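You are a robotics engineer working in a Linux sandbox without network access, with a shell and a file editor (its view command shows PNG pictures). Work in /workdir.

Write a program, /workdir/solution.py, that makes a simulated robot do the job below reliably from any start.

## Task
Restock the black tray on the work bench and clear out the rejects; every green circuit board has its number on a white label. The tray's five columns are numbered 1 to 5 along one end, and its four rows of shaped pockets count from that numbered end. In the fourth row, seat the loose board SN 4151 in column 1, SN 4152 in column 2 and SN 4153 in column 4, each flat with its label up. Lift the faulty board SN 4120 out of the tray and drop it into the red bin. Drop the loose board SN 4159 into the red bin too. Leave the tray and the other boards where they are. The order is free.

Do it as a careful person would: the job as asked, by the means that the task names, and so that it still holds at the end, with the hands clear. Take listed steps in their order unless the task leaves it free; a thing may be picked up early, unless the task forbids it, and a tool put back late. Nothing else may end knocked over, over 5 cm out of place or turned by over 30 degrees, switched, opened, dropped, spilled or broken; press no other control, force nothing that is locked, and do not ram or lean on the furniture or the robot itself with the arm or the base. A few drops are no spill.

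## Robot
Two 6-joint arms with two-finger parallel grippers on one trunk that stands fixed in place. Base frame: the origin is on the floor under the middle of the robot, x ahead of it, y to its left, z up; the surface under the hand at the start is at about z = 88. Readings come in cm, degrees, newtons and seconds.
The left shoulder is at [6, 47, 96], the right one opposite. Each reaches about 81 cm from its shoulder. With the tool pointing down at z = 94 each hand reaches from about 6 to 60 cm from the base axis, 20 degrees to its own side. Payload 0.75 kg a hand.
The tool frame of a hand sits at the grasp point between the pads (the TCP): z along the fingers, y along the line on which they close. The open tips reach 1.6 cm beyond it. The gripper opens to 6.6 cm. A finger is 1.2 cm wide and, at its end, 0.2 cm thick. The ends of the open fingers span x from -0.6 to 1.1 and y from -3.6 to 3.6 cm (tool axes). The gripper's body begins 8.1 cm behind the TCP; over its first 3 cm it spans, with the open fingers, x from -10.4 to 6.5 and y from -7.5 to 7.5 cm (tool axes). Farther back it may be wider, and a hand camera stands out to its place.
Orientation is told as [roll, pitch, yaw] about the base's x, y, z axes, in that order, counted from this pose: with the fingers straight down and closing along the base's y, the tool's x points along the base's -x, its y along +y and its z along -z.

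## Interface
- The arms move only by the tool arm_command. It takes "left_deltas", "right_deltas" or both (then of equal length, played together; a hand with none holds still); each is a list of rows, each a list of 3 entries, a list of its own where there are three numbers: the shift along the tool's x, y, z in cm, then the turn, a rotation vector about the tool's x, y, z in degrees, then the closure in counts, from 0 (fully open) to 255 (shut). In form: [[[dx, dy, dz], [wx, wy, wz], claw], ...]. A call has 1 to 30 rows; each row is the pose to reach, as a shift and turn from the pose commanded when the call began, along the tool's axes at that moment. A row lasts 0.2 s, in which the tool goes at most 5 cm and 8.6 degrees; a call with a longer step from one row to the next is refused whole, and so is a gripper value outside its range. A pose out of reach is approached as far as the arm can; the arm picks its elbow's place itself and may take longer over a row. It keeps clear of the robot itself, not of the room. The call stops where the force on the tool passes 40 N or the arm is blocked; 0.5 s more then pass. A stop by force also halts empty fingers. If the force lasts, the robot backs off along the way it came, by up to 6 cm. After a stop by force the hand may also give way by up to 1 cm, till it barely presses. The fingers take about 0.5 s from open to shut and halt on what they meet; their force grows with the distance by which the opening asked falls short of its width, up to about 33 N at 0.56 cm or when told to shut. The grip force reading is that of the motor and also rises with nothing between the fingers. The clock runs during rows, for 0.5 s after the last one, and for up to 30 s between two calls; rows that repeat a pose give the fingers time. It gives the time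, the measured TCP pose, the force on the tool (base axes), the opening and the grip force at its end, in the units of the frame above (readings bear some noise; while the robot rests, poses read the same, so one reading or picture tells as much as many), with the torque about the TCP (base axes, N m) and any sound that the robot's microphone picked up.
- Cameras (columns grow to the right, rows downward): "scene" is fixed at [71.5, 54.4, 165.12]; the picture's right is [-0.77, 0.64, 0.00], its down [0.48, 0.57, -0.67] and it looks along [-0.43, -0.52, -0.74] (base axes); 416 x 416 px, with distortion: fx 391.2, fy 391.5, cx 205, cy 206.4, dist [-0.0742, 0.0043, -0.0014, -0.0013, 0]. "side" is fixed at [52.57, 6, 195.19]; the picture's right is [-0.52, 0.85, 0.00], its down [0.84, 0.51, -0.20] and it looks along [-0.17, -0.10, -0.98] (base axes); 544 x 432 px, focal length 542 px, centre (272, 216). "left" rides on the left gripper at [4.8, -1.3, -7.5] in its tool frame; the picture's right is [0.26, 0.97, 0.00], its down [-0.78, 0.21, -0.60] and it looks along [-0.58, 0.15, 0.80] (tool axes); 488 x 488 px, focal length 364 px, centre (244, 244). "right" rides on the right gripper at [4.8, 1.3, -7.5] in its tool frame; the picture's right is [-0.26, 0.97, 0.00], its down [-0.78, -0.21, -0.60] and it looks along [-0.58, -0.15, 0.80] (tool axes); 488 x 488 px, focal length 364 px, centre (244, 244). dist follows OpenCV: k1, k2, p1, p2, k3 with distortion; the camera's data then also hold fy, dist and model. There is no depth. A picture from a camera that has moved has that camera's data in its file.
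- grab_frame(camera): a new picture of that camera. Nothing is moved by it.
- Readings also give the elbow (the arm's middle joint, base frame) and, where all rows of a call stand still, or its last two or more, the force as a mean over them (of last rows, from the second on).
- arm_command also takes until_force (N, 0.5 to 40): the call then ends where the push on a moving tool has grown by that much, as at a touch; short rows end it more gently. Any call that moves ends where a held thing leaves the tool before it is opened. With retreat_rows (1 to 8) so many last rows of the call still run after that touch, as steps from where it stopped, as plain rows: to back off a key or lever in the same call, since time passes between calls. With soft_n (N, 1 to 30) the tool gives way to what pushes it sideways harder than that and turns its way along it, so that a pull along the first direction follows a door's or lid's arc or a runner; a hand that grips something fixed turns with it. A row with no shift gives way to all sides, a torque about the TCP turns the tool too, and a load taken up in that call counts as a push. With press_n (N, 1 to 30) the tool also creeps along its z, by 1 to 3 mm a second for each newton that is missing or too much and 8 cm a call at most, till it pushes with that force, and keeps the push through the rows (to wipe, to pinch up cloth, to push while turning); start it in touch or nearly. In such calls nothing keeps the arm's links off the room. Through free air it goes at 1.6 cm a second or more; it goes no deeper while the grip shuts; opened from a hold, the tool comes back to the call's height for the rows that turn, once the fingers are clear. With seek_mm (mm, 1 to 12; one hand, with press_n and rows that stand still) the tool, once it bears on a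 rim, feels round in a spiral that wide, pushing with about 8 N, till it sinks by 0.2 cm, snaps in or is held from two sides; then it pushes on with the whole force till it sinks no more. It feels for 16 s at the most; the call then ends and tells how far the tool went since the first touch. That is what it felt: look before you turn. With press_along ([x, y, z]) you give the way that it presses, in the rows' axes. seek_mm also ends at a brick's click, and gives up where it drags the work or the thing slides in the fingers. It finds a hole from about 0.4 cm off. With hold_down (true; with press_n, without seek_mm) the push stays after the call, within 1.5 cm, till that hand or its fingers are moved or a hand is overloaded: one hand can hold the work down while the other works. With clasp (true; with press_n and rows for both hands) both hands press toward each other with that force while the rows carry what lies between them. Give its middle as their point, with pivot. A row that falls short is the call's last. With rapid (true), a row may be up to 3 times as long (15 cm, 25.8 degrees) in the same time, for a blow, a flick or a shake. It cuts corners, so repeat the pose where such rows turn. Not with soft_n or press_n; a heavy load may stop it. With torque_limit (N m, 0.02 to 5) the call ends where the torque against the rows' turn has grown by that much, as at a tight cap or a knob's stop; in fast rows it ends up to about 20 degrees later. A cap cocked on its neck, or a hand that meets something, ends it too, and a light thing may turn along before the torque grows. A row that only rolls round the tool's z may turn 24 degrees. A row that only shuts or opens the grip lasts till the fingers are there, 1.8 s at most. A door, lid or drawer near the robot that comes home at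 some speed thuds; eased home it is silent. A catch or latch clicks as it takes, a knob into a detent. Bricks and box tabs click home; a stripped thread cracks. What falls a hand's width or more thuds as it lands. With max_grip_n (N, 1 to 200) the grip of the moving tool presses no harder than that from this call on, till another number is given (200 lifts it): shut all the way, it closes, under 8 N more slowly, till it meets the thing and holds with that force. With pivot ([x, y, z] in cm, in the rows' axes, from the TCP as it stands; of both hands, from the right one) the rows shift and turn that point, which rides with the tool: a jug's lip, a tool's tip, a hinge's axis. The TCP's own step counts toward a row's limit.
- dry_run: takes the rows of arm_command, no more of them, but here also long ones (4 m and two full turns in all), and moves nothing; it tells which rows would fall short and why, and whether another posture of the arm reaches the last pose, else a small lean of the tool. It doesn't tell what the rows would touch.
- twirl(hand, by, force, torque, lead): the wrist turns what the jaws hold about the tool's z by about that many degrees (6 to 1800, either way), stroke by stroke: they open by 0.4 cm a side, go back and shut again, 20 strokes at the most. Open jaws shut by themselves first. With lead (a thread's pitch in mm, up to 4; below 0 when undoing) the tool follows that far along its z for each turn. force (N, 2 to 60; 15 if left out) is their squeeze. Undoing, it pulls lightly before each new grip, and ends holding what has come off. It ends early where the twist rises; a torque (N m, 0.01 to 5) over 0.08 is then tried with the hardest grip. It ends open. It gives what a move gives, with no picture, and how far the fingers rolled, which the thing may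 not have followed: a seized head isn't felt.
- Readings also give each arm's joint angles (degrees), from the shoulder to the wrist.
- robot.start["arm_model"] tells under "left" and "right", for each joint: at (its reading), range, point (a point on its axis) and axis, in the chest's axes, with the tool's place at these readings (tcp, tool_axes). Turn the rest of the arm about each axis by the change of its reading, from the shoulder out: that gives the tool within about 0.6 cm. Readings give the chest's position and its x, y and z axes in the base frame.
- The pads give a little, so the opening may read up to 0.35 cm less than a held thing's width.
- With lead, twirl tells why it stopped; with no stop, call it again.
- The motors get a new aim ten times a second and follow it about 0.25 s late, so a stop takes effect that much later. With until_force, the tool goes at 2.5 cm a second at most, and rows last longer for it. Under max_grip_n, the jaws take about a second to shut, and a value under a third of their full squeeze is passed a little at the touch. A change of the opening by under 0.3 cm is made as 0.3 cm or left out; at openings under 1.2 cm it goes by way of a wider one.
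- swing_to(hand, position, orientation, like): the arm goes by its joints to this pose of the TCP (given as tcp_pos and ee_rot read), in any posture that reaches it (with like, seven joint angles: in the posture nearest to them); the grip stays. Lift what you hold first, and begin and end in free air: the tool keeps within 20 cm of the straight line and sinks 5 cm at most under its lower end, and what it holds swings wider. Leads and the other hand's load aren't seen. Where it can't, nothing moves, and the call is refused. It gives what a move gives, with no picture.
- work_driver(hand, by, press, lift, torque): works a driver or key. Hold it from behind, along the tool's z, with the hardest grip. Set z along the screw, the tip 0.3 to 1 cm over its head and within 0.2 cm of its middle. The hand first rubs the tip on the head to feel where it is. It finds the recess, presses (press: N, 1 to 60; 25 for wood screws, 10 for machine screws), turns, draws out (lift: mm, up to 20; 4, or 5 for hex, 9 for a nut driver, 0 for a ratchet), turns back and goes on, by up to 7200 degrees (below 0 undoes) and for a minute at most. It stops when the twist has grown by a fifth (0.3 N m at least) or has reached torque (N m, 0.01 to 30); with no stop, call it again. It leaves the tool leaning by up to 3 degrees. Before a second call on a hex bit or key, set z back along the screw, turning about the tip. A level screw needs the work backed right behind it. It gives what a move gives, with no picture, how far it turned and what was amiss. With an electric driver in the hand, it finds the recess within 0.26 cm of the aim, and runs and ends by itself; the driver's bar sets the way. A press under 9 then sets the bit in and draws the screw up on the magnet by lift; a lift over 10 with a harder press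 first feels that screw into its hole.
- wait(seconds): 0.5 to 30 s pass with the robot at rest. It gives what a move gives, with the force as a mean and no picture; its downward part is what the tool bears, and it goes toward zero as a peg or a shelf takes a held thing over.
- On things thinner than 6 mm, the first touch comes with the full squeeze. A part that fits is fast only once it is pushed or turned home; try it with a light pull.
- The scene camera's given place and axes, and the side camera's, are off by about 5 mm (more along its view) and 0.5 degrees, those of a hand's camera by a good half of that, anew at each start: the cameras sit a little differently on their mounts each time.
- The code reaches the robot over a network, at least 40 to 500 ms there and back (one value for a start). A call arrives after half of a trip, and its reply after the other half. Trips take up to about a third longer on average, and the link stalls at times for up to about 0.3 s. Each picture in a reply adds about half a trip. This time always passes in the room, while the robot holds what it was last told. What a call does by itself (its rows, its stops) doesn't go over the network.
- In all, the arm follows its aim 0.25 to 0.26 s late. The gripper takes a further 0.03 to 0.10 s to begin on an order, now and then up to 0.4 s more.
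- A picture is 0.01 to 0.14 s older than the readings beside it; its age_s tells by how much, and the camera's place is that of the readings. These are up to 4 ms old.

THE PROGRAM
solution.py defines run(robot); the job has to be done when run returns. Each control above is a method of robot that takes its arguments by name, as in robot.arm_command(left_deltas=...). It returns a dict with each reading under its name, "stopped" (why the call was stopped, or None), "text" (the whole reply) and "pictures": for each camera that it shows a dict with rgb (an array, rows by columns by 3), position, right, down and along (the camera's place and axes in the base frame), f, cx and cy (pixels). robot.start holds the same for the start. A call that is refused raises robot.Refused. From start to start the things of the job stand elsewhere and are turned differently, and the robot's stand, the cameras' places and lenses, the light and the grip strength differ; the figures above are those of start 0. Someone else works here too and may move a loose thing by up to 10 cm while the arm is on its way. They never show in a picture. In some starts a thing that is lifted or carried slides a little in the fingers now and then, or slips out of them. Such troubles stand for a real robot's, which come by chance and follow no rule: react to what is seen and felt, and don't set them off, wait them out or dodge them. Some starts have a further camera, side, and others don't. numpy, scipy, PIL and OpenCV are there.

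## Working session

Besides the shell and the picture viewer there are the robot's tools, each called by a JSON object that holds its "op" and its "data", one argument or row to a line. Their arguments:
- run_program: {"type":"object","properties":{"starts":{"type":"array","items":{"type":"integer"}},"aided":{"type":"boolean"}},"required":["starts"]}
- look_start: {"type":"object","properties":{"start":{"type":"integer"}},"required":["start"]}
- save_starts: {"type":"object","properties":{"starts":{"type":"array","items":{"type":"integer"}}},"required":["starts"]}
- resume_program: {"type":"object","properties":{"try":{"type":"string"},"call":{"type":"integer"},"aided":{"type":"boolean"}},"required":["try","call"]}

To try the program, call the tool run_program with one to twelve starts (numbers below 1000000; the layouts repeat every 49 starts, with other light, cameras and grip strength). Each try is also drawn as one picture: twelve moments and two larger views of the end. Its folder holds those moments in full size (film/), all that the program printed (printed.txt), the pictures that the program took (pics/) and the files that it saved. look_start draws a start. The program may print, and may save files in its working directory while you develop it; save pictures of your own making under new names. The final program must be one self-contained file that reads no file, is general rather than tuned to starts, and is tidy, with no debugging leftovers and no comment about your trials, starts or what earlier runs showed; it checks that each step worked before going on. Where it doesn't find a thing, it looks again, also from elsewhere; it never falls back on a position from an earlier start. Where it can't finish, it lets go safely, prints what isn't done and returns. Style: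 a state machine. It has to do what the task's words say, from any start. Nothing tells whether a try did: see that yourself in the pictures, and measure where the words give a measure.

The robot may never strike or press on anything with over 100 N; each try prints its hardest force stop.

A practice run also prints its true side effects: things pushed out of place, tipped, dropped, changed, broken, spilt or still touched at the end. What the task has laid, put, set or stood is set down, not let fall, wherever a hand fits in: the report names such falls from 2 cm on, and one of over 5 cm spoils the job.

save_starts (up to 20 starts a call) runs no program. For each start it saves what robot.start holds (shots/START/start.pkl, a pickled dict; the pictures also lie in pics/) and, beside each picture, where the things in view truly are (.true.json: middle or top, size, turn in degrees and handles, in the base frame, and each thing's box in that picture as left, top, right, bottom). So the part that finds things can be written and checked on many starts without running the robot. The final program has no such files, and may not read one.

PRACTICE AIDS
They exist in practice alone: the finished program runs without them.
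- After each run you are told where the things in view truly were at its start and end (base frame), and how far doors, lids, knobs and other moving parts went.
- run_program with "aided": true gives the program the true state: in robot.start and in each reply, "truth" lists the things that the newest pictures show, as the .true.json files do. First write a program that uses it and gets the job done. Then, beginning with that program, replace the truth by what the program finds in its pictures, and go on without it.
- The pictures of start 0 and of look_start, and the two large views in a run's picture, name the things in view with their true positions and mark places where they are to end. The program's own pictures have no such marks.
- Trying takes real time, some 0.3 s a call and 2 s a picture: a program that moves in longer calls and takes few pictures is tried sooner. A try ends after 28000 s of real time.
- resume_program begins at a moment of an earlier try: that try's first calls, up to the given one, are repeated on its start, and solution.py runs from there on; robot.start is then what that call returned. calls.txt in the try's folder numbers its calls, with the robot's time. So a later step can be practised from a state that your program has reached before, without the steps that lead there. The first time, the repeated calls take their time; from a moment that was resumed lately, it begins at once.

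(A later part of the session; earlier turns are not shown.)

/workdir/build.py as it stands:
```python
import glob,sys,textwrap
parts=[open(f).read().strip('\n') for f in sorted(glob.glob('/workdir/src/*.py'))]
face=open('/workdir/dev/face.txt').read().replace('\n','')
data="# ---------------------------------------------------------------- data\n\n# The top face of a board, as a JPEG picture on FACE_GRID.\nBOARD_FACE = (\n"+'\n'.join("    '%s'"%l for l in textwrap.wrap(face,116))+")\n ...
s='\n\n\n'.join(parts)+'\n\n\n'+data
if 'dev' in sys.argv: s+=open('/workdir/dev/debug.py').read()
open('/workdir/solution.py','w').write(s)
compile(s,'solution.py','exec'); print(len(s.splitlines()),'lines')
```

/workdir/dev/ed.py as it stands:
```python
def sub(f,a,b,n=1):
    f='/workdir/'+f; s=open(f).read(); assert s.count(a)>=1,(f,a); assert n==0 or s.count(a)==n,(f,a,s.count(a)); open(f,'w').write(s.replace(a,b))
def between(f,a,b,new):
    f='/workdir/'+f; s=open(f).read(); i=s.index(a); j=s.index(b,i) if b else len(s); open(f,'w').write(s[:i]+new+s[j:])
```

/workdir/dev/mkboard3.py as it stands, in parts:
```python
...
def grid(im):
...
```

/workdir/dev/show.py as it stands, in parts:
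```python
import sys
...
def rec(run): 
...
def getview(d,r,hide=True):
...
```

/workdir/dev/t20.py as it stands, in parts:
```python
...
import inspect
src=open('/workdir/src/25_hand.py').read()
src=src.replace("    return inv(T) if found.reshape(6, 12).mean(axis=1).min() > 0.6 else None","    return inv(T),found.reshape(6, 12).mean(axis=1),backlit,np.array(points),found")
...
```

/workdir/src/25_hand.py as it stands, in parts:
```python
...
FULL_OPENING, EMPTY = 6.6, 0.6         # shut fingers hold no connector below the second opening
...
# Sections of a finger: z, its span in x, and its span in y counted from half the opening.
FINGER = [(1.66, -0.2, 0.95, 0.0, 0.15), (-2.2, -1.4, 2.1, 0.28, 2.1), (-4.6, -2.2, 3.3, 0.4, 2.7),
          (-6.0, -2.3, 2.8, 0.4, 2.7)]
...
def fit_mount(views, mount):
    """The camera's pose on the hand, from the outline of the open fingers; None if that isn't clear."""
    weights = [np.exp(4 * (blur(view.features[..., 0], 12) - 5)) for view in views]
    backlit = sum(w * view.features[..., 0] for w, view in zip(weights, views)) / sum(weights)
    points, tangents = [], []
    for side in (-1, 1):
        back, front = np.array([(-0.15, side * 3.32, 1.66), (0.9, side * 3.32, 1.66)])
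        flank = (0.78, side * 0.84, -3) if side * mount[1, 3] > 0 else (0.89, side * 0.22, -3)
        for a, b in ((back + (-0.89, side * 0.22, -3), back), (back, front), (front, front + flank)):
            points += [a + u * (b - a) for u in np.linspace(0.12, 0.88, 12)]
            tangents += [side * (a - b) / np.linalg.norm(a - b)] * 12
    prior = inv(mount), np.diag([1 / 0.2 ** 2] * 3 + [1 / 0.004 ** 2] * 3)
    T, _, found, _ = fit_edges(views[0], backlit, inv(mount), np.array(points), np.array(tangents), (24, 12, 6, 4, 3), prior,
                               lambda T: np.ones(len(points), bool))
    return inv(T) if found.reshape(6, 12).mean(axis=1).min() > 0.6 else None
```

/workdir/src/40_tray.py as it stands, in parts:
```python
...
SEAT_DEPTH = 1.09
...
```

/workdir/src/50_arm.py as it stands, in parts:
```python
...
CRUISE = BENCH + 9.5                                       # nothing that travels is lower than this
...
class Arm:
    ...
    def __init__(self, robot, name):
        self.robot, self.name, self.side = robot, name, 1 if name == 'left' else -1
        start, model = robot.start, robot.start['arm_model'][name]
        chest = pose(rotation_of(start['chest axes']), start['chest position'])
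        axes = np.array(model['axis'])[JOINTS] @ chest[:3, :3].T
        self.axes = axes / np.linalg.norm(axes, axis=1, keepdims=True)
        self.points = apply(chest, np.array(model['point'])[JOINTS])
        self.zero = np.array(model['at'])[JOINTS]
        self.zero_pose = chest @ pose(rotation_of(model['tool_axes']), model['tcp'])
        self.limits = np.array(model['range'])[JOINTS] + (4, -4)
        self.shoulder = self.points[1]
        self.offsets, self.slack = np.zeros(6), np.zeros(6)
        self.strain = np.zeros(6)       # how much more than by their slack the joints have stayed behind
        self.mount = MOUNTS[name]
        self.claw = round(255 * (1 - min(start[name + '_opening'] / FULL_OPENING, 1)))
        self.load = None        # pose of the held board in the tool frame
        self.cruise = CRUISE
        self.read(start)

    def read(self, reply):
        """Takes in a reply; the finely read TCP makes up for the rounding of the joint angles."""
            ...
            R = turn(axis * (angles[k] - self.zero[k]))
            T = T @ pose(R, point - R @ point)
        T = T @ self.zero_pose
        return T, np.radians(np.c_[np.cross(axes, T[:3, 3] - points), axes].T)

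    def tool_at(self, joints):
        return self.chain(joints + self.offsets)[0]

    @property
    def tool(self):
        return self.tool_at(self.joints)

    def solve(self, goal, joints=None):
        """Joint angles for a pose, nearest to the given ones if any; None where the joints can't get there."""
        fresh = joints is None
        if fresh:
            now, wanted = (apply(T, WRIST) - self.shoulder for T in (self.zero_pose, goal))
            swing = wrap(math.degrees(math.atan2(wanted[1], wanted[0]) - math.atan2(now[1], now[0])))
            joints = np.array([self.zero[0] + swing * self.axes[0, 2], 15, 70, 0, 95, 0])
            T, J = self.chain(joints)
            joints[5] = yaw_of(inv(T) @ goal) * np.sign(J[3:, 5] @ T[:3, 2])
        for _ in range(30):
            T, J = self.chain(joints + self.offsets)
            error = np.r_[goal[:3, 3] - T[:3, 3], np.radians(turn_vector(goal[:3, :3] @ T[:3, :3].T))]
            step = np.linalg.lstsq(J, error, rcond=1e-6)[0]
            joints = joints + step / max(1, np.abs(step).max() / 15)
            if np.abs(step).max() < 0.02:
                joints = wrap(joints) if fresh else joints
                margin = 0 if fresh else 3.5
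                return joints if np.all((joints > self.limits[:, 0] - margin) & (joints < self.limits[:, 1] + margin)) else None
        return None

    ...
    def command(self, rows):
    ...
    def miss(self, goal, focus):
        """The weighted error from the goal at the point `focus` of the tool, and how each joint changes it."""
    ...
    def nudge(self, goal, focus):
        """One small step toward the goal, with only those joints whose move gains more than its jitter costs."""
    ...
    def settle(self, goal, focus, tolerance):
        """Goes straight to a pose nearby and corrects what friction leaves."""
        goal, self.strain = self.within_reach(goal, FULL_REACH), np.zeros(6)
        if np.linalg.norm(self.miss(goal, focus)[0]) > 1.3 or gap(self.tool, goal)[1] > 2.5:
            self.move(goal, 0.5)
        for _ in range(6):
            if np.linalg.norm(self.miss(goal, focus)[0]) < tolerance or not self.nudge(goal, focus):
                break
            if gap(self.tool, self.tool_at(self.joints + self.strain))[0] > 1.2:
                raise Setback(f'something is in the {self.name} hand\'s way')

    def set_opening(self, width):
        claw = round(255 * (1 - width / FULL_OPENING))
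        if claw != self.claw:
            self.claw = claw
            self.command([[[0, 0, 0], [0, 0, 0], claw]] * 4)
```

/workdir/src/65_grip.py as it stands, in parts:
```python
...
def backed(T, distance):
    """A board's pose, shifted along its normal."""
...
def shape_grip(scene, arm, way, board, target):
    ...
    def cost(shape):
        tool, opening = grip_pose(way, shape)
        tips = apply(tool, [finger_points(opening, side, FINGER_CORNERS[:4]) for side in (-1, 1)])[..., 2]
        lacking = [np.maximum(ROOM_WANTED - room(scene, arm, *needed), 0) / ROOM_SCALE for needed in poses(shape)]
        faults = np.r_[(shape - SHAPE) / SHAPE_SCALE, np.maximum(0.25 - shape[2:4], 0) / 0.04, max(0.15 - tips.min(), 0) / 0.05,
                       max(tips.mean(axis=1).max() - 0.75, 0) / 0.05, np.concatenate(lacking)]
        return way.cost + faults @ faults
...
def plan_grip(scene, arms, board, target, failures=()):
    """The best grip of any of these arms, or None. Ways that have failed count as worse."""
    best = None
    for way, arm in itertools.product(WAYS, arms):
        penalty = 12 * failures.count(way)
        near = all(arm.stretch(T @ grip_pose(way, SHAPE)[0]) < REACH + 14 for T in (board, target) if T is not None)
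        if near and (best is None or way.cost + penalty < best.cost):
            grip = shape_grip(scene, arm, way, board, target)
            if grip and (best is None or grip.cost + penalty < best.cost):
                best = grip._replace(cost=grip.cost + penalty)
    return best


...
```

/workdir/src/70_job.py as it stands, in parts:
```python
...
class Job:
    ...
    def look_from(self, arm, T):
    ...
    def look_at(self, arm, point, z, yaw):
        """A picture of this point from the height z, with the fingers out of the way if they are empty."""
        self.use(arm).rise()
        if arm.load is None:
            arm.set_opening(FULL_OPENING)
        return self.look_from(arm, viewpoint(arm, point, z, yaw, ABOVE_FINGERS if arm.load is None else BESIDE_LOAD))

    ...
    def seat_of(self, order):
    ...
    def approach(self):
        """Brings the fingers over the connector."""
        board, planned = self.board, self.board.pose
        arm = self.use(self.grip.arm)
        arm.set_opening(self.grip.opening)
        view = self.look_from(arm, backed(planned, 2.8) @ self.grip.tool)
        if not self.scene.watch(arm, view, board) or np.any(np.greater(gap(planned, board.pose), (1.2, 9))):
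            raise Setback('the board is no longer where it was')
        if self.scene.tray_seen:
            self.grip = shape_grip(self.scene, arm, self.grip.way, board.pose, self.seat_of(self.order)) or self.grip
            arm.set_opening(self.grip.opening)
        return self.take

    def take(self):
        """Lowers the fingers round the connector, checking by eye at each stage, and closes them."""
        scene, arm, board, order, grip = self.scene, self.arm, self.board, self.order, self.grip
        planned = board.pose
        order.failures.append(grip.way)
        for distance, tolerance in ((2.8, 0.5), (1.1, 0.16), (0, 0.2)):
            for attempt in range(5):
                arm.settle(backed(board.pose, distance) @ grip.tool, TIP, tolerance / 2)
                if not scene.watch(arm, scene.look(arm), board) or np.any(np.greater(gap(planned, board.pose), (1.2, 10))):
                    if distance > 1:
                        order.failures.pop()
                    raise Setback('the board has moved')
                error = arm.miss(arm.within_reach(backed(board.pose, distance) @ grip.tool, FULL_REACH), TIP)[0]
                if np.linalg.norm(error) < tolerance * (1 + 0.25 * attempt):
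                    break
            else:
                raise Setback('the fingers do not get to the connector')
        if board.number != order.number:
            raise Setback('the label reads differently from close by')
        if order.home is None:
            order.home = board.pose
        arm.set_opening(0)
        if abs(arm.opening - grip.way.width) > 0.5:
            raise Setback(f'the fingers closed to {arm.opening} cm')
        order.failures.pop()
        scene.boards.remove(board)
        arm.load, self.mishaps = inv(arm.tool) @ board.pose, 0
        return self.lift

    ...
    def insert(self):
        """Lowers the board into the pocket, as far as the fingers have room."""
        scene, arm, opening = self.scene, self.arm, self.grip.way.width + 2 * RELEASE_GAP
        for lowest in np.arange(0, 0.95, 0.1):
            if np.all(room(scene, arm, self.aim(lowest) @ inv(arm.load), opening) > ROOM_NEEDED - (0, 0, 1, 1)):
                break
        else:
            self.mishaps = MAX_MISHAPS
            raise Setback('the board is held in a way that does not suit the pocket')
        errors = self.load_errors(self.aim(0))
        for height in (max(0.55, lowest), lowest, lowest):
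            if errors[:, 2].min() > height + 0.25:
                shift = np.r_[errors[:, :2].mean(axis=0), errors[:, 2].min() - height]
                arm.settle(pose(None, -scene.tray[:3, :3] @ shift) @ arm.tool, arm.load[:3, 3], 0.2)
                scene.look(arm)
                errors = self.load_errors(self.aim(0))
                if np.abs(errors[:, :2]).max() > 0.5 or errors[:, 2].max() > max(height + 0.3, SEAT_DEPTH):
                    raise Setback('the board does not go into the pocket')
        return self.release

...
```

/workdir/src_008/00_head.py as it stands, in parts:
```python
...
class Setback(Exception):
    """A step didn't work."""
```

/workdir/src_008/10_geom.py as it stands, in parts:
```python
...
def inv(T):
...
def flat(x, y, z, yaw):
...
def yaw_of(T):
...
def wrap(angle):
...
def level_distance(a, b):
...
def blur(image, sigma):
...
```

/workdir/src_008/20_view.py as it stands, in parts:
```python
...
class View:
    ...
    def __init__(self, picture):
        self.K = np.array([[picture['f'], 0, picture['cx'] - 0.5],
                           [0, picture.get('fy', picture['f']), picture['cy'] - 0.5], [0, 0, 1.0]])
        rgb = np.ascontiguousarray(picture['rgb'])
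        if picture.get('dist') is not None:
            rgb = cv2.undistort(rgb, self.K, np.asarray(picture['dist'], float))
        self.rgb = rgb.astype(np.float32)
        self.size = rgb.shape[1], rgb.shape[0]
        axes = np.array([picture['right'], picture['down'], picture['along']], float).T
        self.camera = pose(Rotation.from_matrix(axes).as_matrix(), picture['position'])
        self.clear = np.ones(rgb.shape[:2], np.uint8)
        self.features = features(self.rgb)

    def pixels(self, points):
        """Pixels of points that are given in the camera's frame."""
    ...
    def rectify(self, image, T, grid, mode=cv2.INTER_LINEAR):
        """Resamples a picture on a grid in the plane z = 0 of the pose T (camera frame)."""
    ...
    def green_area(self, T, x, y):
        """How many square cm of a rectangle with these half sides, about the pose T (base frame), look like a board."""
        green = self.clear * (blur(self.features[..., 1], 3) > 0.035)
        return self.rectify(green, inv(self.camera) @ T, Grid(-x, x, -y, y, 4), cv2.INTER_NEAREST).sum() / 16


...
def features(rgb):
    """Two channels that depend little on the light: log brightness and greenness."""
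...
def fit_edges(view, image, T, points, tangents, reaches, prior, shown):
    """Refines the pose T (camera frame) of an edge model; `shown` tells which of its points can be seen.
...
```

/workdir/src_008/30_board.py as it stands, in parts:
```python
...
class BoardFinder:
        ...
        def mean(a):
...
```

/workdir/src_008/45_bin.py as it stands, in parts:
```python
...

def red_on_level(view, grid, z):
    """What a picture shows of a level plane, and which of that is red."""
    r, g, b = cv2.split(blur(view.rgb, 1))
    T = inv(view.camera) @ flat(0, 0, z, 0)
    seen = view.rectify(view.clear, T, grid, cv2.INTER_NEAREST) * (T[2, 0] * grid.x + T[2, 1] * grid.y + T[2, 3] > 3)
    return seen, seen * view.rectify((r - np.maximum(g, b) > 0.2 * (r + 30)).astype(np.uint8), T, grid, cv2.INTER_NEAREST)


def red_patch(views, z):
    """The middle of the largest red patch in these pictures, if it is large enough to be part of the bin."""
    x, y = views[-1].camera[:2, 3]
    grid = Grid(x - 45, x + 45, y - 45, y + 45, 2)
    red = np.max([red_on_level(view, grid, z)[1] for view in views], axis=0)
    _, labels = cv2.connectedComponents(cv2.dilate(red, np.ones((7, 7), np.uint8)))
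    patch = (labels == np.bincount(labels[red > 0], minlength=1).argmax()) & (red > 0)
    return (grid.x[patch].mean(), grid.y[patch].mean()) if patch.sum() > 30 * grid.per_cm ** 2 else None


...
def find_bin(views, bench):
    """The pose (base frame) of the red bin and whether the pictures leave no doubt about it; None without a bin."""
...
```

View /workdir/v/a.png

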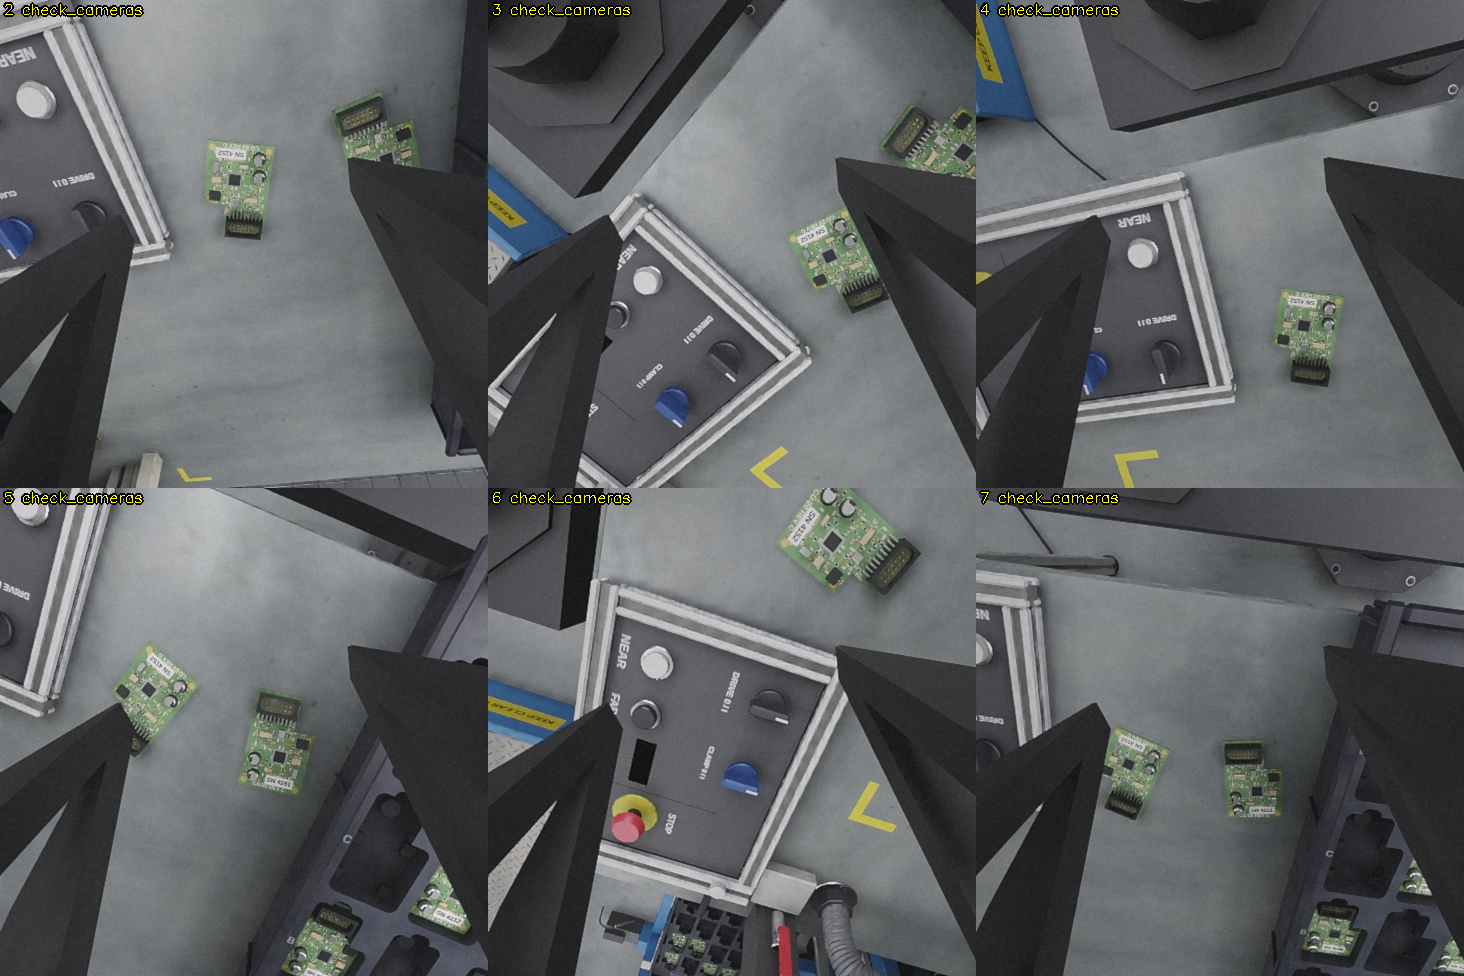

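```bash
cd /workdir && cp -r src src_010 && cat > dev/e1.py <<'E'
from ed import *
between('src/25_hand.py',"    prior = inv(mount), np.diag([1 / 0.2",None,'''    points, tangents = np.array(points), np.array(tangents)
    prior = inv(mount), np.diag([1 / 0.3 ** 2] * 3 + [1 / 0.004 ** 2] * 3)
    fits = [fit_edges(views[0], backlit, flat(x, y, 0, 0) @ inv(mount), points, tangents, (16, 10, 6, 4, 3), prior,
                      lambda T: np.ones(len(points), bool)) for x, y in itertools.product(np.linspace(-0.7, 0.7, 5), repeat=2)]
    T, _, found, _ = max(fits, key=lambda fit: fit[2].sum())
    return inv(T) if found.reshape(6, 12).mean(axis=1).min() > 0.6 else None
''')
sub('src/25_hand.py',"(1.66, -0.2, 0.95, 0.0, 0.15)","(1.66, -0.2, 0.95, 0.0, 0.22)")
# touch sensing
sub('src/50_arm.py',"""        self.cruise = CRUISE
        self.read(start)
""","""        self.cruise = CRUISE
        self.read(start)
        self.free_opening = self.opening
""")
sub('src/50_arm.py',"""    def solve(self, goal, joints=None):""","""    @property
    def touching(self):
        \"\"\"Whether something pushes the empty fingers sideways.\"\"\"
        return self.load is None and abs(self.opening - self.free_opening) > 0.07

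    def solve(self, goal, joints=None):""")
sub('src/50_arm.py',"""            if np.linalg.norm(self.miss(goal, focus)[0]) < tolerance or not self.nudge(goal, focus):""",
"""            if np.linalg.norm(self.miss(goal, focus)[0]) < tolerance or self.touching or not self.nudge(goal, focus):""")
sub('src/50_arm.py',"""            self.command([[[0, 0, 0], [0, 0, 0], claw]] * 4)
""","""            self.command([[[0, 0, 0], [0, 0, 0], claw]] * 4)
        self.free_opening = self.opening
""")
sub('src/65_grip.py',"np.maximum(0.25 - shape[2:4], 0) / 0.04","np.maximum(0.21 - shape[2:4], 0) / 0.03")
sub('src/65_grip.py',"penalty = 12 * failures.count(way)","penalty = sum(12 * (failed.width == way.width) + 6 * (failed == way) for failed in failures)")
sub('src/70_job.py',"""        arm.set_opening(self.grip.opening)
        view = self.look_from(arm, backed(planned, 2.8) @ self.grip.tool)""","""        arm.set_opening(FULL_OPENING)
        view = self.look_from(arm, backed(planned, 2.8) @ self.grip.tool)""")
sub('src/70_job.py',"""self.seat_of(self.order)) or self.grip
            arm.set_opening(self.grip.opening)""","""self.seat_of(self.order)) or self.grip
        arm.set_opening(self.grip.opening)""")
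sub('src/70_job.py',"""                if np.linalg.norm(error) < tolerance * (1 + 0.25 * attempt):
                    break
""","""                if arm.touching and (distance or np.linalg.norm(error) > 0.35):
                    raise Setback('a finger has met something')
                if arm.touching or np.linalg.norm(error) < tolerance * (1 + 0.25 * attempt):
                    break
""")
sub('src/70_job.py',"""                if np.abs(errors[:, :2]).max() > 0.5 or errors[:, 2].max() > max(height + 0.3, SEAT_DEPTH):
                    raise Setback('the board does not go into the pocket')
""","""                if np.abs(errors[:, :2]).max() > 0.5 or np.ptp(errors[:, 2]) > 0.8:
                    raise Setback('the board has met the rim of the pocket')
        if errors[:, 2].min() > lowest + 0.45:
            raise Setback('the board does not go into the pocket')
""")
E
cd dev && python3 e1.py && cd .. && grep -n "bin" runs/010_start20/log.txt | cut -c1-150 | head -60
```

```text
71:  50  129.0     bin True True [29.12 24.27] 90
85:  58  157.0     bin True True [29.09 24.55] 90
116:  80  198.5     bin_is_at True 37.9375 0.3125
350: 240  499.0     bin True True [29.18 24.45] 89
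398: 274  573.7     bin True True [29.2  24.58] 89
427: 295  610.9 SETBACK carry_to_bin the left arm was stopped: stopped in row 12 (left hand): the held thing left the tool; the commanded pose is now 
441: 304  632.5     bin False False [29.1  24.42] 90
445: 307  641.2     bin False False [28.96 24.47] 90
450: 311  655.8     bin False False [29.09 24.44] 90
454: 314  666.1     bin False False [29.42 24.5 ] 90
455: 314  666.1 SETBACK prepare the bin is not in sight
461: 317  673.1     bin False False [29.07 24.29] 90
465: 320  681.7     bin False False [29.14 24.36] 90
470: 324  696.2     bin False False [29.04 24.48] 90
474: 327  706.5     bin False False [29.39 24.5 ] 90
477: 329  711.1     bin False False [26.84 26.81] -1
482: 331  715.9     bin True True [29.32 24.52] 90
490: 335  725.7     bin False False [29.22 24.39] 89
494: 338  734.3     bin False False [28.96 24.36] 90
499: 342  748.9     bin False False [29.1  24.45] 90
503: 345  759.1     bin False False [29.21 24.47] 91
504: 345  759.1 SETBACK prepare the bin is not in sight
510: 348  766.2     bin False False [29.05 24.5 ] 90
514: 351  774.8     bin False False [29.1  24.45] 90
519: 355  789.4     bin False False [29.29 24.51] 90
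523: 358  799.6     bin False False [29.24 24.37] 90
534: 364  813.7     bin False False [33.32 24.66] -30
539: 366  818.3     bin True True [26.41 26.68] 0
547: 370  828.4     bin True True [29.08 24.36] 90
575: 390  860.6     bin_is_at True 24.9375 2.4375
```

```bash
cd /workdir && grep -v "  play" runs/010_start20/log.txt | awk '$1>=295 && $1<=372' | grep -E " p[0-9]+ | bin " | cut -c1-90 | head -50
```

```text
 300  620.8   p92 l tcp[ 31.04  12.88 107.55] op6.56 tray d[ 0.1  -0.09  0.07] 0.23 sd[0.0
 302  627.6   p93 l tcp[ 32.92  14.8  101.31] op6.56 tray d[-0.01 -0.    0.01] 0.25 sd[0.0
 304  632.5   p94 l tcp[ 33.38  24.13 111.53] op6.56 
 304  632.5     bin False False [29.1  24.42] 90
 307  641.2   p95 l tcp[ 28.34  20.28 111.74] op6.56 tray d[ 0.03 -0.01 -0.03] 0.28 sd[0.0
 307  641.2     bin False False [28.96 24.47] 90
 311  655.8   p96 l tcp[ 30.89  28.29 111.97] op6.56 
 311  655.8     bin False False [29.09 24.44] 90
 314  666.1   p97 l tcp[ 25.59  26.4  117.85] op6.56 tray d[ 0.01 -0.03  0.04] 0.06 sd[0.0
 314  666.1     bin False False [29.42 24.5 ] 90
 314  666.1 SETBACK prepare the bin is not in sight
 317  673.1   p98 l tcp[ 33.65  23.82 111.67] op6.56 tray d[ 0.09  0.01 -0.05] 0.32 sd[0.0
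 317  673.1     bin False False [29.07 24.29] 90
 320  681.7   p99 l tcp[ 28.29  20.1  111.71] op6.56 tray d[-0.06 -0.01  0.04] 0.27 sd[0.0
 320  681.7     bin False False [29.14 24.36] 90
 324  696.2   p100 l tcp[ 31.11  28.2  111.84] op6.56 
 324  696.2     bin False False [29.04 24.48] 90
 327  706.5   p101 l tcp[ 25.53  26.41 117.81] op6.56 tray d[-0.01  0.03  0.03] 0.11 sd[0.
 327  706.5     bin False False [29.39 24.5 ] 90
 329  711.1   p102 l tcp[ 34.57  23.02 113.16] op6.56 tray d[ 0.06 -0.05  0.08] 0.13 sd[0.
 329  711.1     bin False False [26.84 26.81] -1
 331  715.9   p103 l tcp[ 30.94  26.03 111.77] op6.56 
 331  715.9     bin True True [29.32 24.52] 90
 333  720.8   p104 l tcp[ 32.9   14.82 101.12] op6.56 tray d[-0.08  0.05 -0.06] 0.16 sd[0.
 335  725.7   p105 l tcp[ 33.51  23.88 111.51] op6.56 
 335  725.7     bin False False [29.22 24.39] 89
 338  734.3   p106 l tcp[ 28.42  20.18 111.73] op6.56 tray d[ 0.05  0.01 -0.01] 0.18 sd[0.
 338  734.3     bin False False [28.96 24.36] 90
 342  748.9   p107 l tcp[ 30.95  28.22 111.93] op6.56 
 342  748.9     bin False False [29.1  24.45] 90
 345  759.1   p108 l tcp[ 25.56  26.37 117.91] op6.56 tray d[ 0.   -0.02  0.03] 0.12 sd[0.
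 345  759.1     bin False False [29.21 24.47] 91
 345  759.1 SETBACK prepare the bin is not in sight
 348  766.2   p109 l tcp[ 33.4   23.84 111.76] op6.56 tray d[ 0.05 -0.   -0.06] 0.26 sd[0.
 348  766.2     bin False False [29.05 24.5 ] 90
 351  774.8   p110 l tcp[ 28.26  20.29 111.75] op6.56 tray d[-0.04  0.01  0.05] 0.18 sd[0.
 351  774.8     bin False False [29.1  24.45] 90
 355  789.4   p111 l tcp[ 31.11  28.23 111.88] op6.56 
 355  789.4     bin False False [29.29 24.51] 90
 358  799.6   p112 l tcp[ 25.79  26.48 117.87] op6.56 tray d[ 0.02 -0.05  0.04] 0.11 sd[0.
 358  799.6     bin False False [29.24 24.37] 90
 361  807.0   p113 r tcp[ 38.1  -35.62 112.07] op6.59 tray d[-0.76  0.16  0.14] 0.53 sd[0.
 364  813.7   p114 l tcp[ 34.42  36.02 113.2 ] op6.56 
 364  813.7     bin False False [33.32 24.66] -30
 366  818.3   p115 l tcp[ 34.38  23.94 112.31] op6.56 tray d[-0.01 -0.07  0.03] 0.21 sd[0.
 366  818.3     bin True True [26.41 26.68] 0
 368  823.5   p116 l tcp[ 32.75  14.97 101.41] op6.56 tray d[ 0.02 -0.04 -0.01] 0.31 sd[0.
 370  828.4   p117 l tcp[ 30.71  26.04 111.82] op6.56 
 370  828.4     bin True True [29.08 24.36] 90
```

```bash
cd /workdir && python3 dev/show.py 010_start20 94 95 96 97 115 117
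```

```text
(no output)
```

View /workdir/v/a.png

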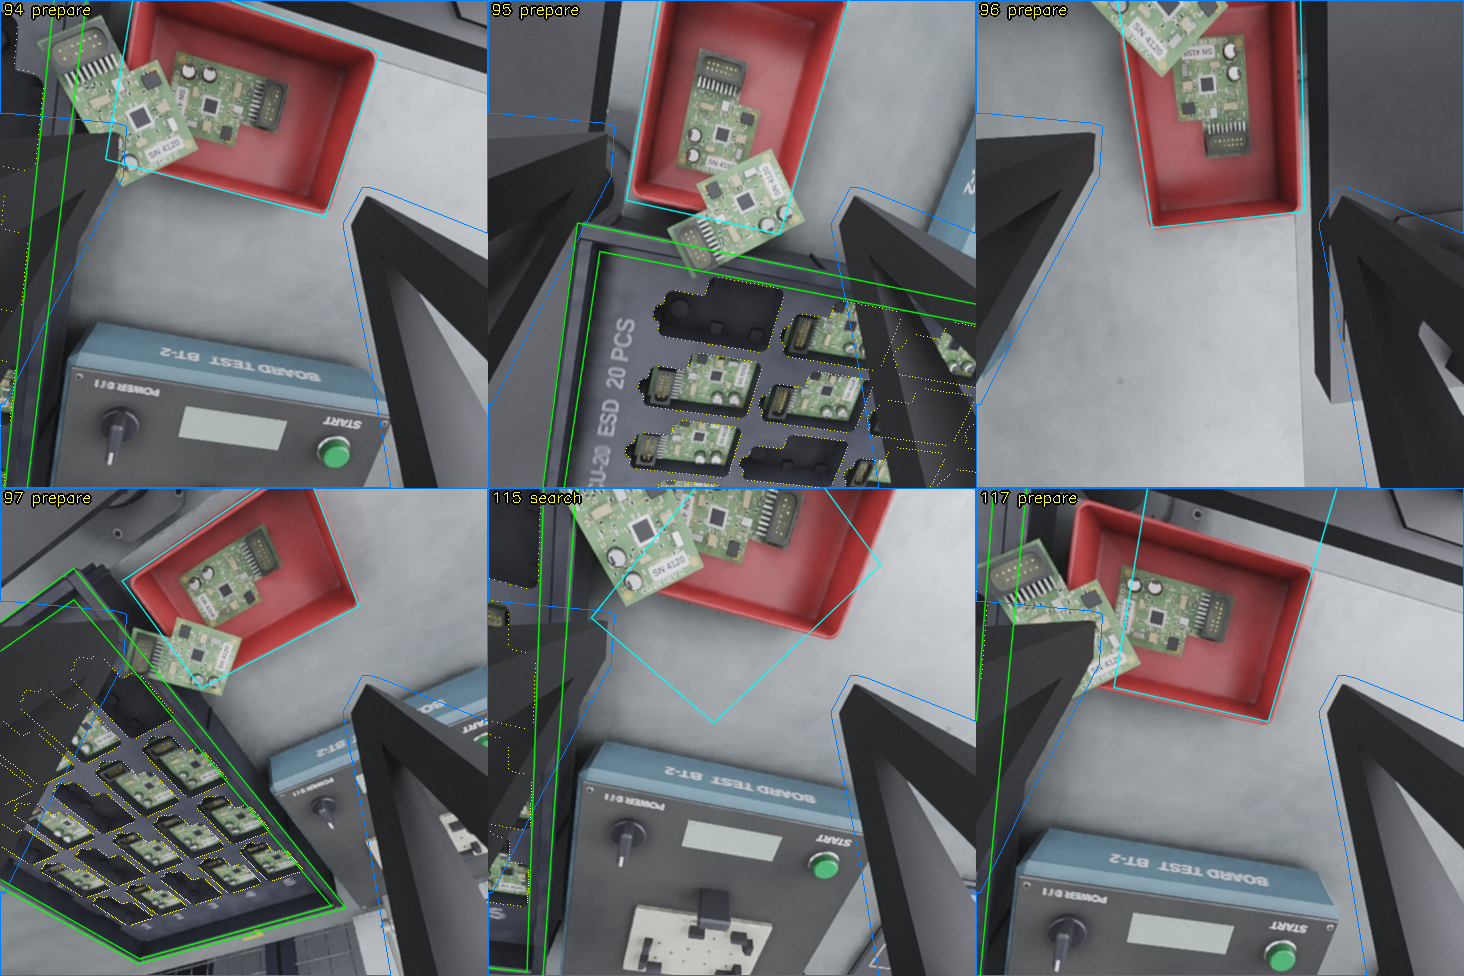

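```bash
cd /workdir && cat > dev/e2.py <<'E'
from ed import *
between('src/45_bin.py',"def red_on_level","def red_patch",'''def red_on_level(view, grid, z):
    """What a picture shows of a level plane, apart from what boards hide, and which of that is red."""
    r, g, b = cv2.split(blur(view.rgb, 1))
    red = r - np.maximum(g, b) > 0.2 * (r + 30)
    boards = cv2.dilate(cv2.morphologyEx(view.green, cv2.MORPH_CLOSE, np.ones((25, 25), np.uint8)), np.ones((7, 7), np.uint8))
    T = inv(view.camera) @ flat(0, 0, z, 0)
    ahead = T[2, 0] * grid.x + T[2, 1] * grid.y + T[2, 3] > 3
    return [view.rectify(view.clear * mask, T, grid, cv2.INTER_NEAREST) * ahead for mask in (red | (boards == 0), red)]


''')
sub('src/20_view.py',"""        self.features = features(self.rgb)
""","""        self.features = features(self.rgb)
        self.green = (blur(self.features[..., 1], 3) > 0.035).astype(np.uint8)
""")
sub('src/20_view.py',"""        green = self.clear * (blur(self.features[..., 1], 3) > 0.035)
        return self.rectify(green, inv""","""        return self.rectify(self.clear * self.green, inv""")
E
cd dev && python3 e2.py && cd .. && cat > dev/t28.py <<'E'
from show import *
d,R=rec('010_start20')
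for ns in ([94],[94,95],[94,95,96],[102],[115],[117],[114]):
    V=[getview(d,R[n]) for n in ns]; r=find_bin(V,88.0)
    print(ns,r and (r[0][:2,3],round(yaw_of(r[0])),r[1]))
bad=0;n=0;sure=0
for dd in sorted(glob.glob('/workdir/runs/010_*'))+sorted(glob.glob('/workdir/runs/009_*')):
    d,R=rec(dd.split('/')[-1]); ks=sorted(R)
    for i,k in enumerate(ks[:-1]):
        r=R[k]
        if r['state'] in('prepare','calibrate','search','seek') and r['load'] is None and r['arm']=='left' and r['tool'][1,3]>15 and r['tool'][2,3]>108:
            o=find_bin([getview(d,r)],r['bench']); ref=R[ks[i+1]]['bin']
            if o and ref is not None:
                n+=1; sure+=o[1]
                e=level_distance(o[0][:2,3],ref[:2,3]); a=abs(wrap(2*(yaw_of(o[0])-yaw_of(ref))))/2
                if (o[1] and (e>0.5 or a>4)) or not o[1]: print(dd[-11:],k,r['state'],o[1],'%.1f %.0f'%(e,a))
print(n,sure)
E
python3 dev/t28.py
```

```text
[94] (array([29.08, 24.37]), 90, True)
[94, 95] (array([29.09, 24.72]), 90, True)
[94, 95, 96] (array([29.08, 24.43]), 90, True)
[102] (array([26.81, 26.76]), -1, False)
[115] (array([26.42, 26.68]), 0, False)
[117] (array([29.08, 24.41]), 90, True)
[114] (array([33.47, 24.56]), -27, np.False_)
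010_start17 16 calibrate False 1.8 89
010_start19 16 calibrate False 0.4 0
010_start20 21 calibrate False 0.5 0
010_start20 95 prepare True 0.5 2
010_start20 99 search True 0.5 3
010_start20 102 search False 0.0 0
010_start20 106 prepare True 0.5 2
010_start20 114 search False 0.5 2
010_start20 115 search False 0.0 0
010_start21 16 calibrate False 2.6 88
010_start22 15 calibrate False 2.4 1
010_start22 16 calibrate False 2.3 90
/010_start8 15 calibrate False 1.0 12
/010_start8 16 calibrate False 2.1 90
/010_start9 15 calibrate False 2.6 1
/010_start9 16 calibrate False 3.0 90
/009_start1 22 calibrate False 0.4 1
009_start11 18 calibrate False 0.7 0
009_start12 16 calibrate False 0.1 0
/009_start3 15 calibrate False 2.5 0
/009_start3 16 calibrate False 1.9 90
009_start32 16 calibrate False 0.3 2
009_start38 16 calibrate False 3.3 1
/009_start7 16 calibrate False 0.8 2
/009_start7 106 search False 6.0 0
/009_start7 112 search False 0.2 2
/009_start7 124 search False 0.4 1
/009_start7 126 search False 0.1 2
/009_start7 130 search False 0.1 0
118 92
```

```bash
cd /workdir && python3 build.py dev
```

```text
1890 lines
```

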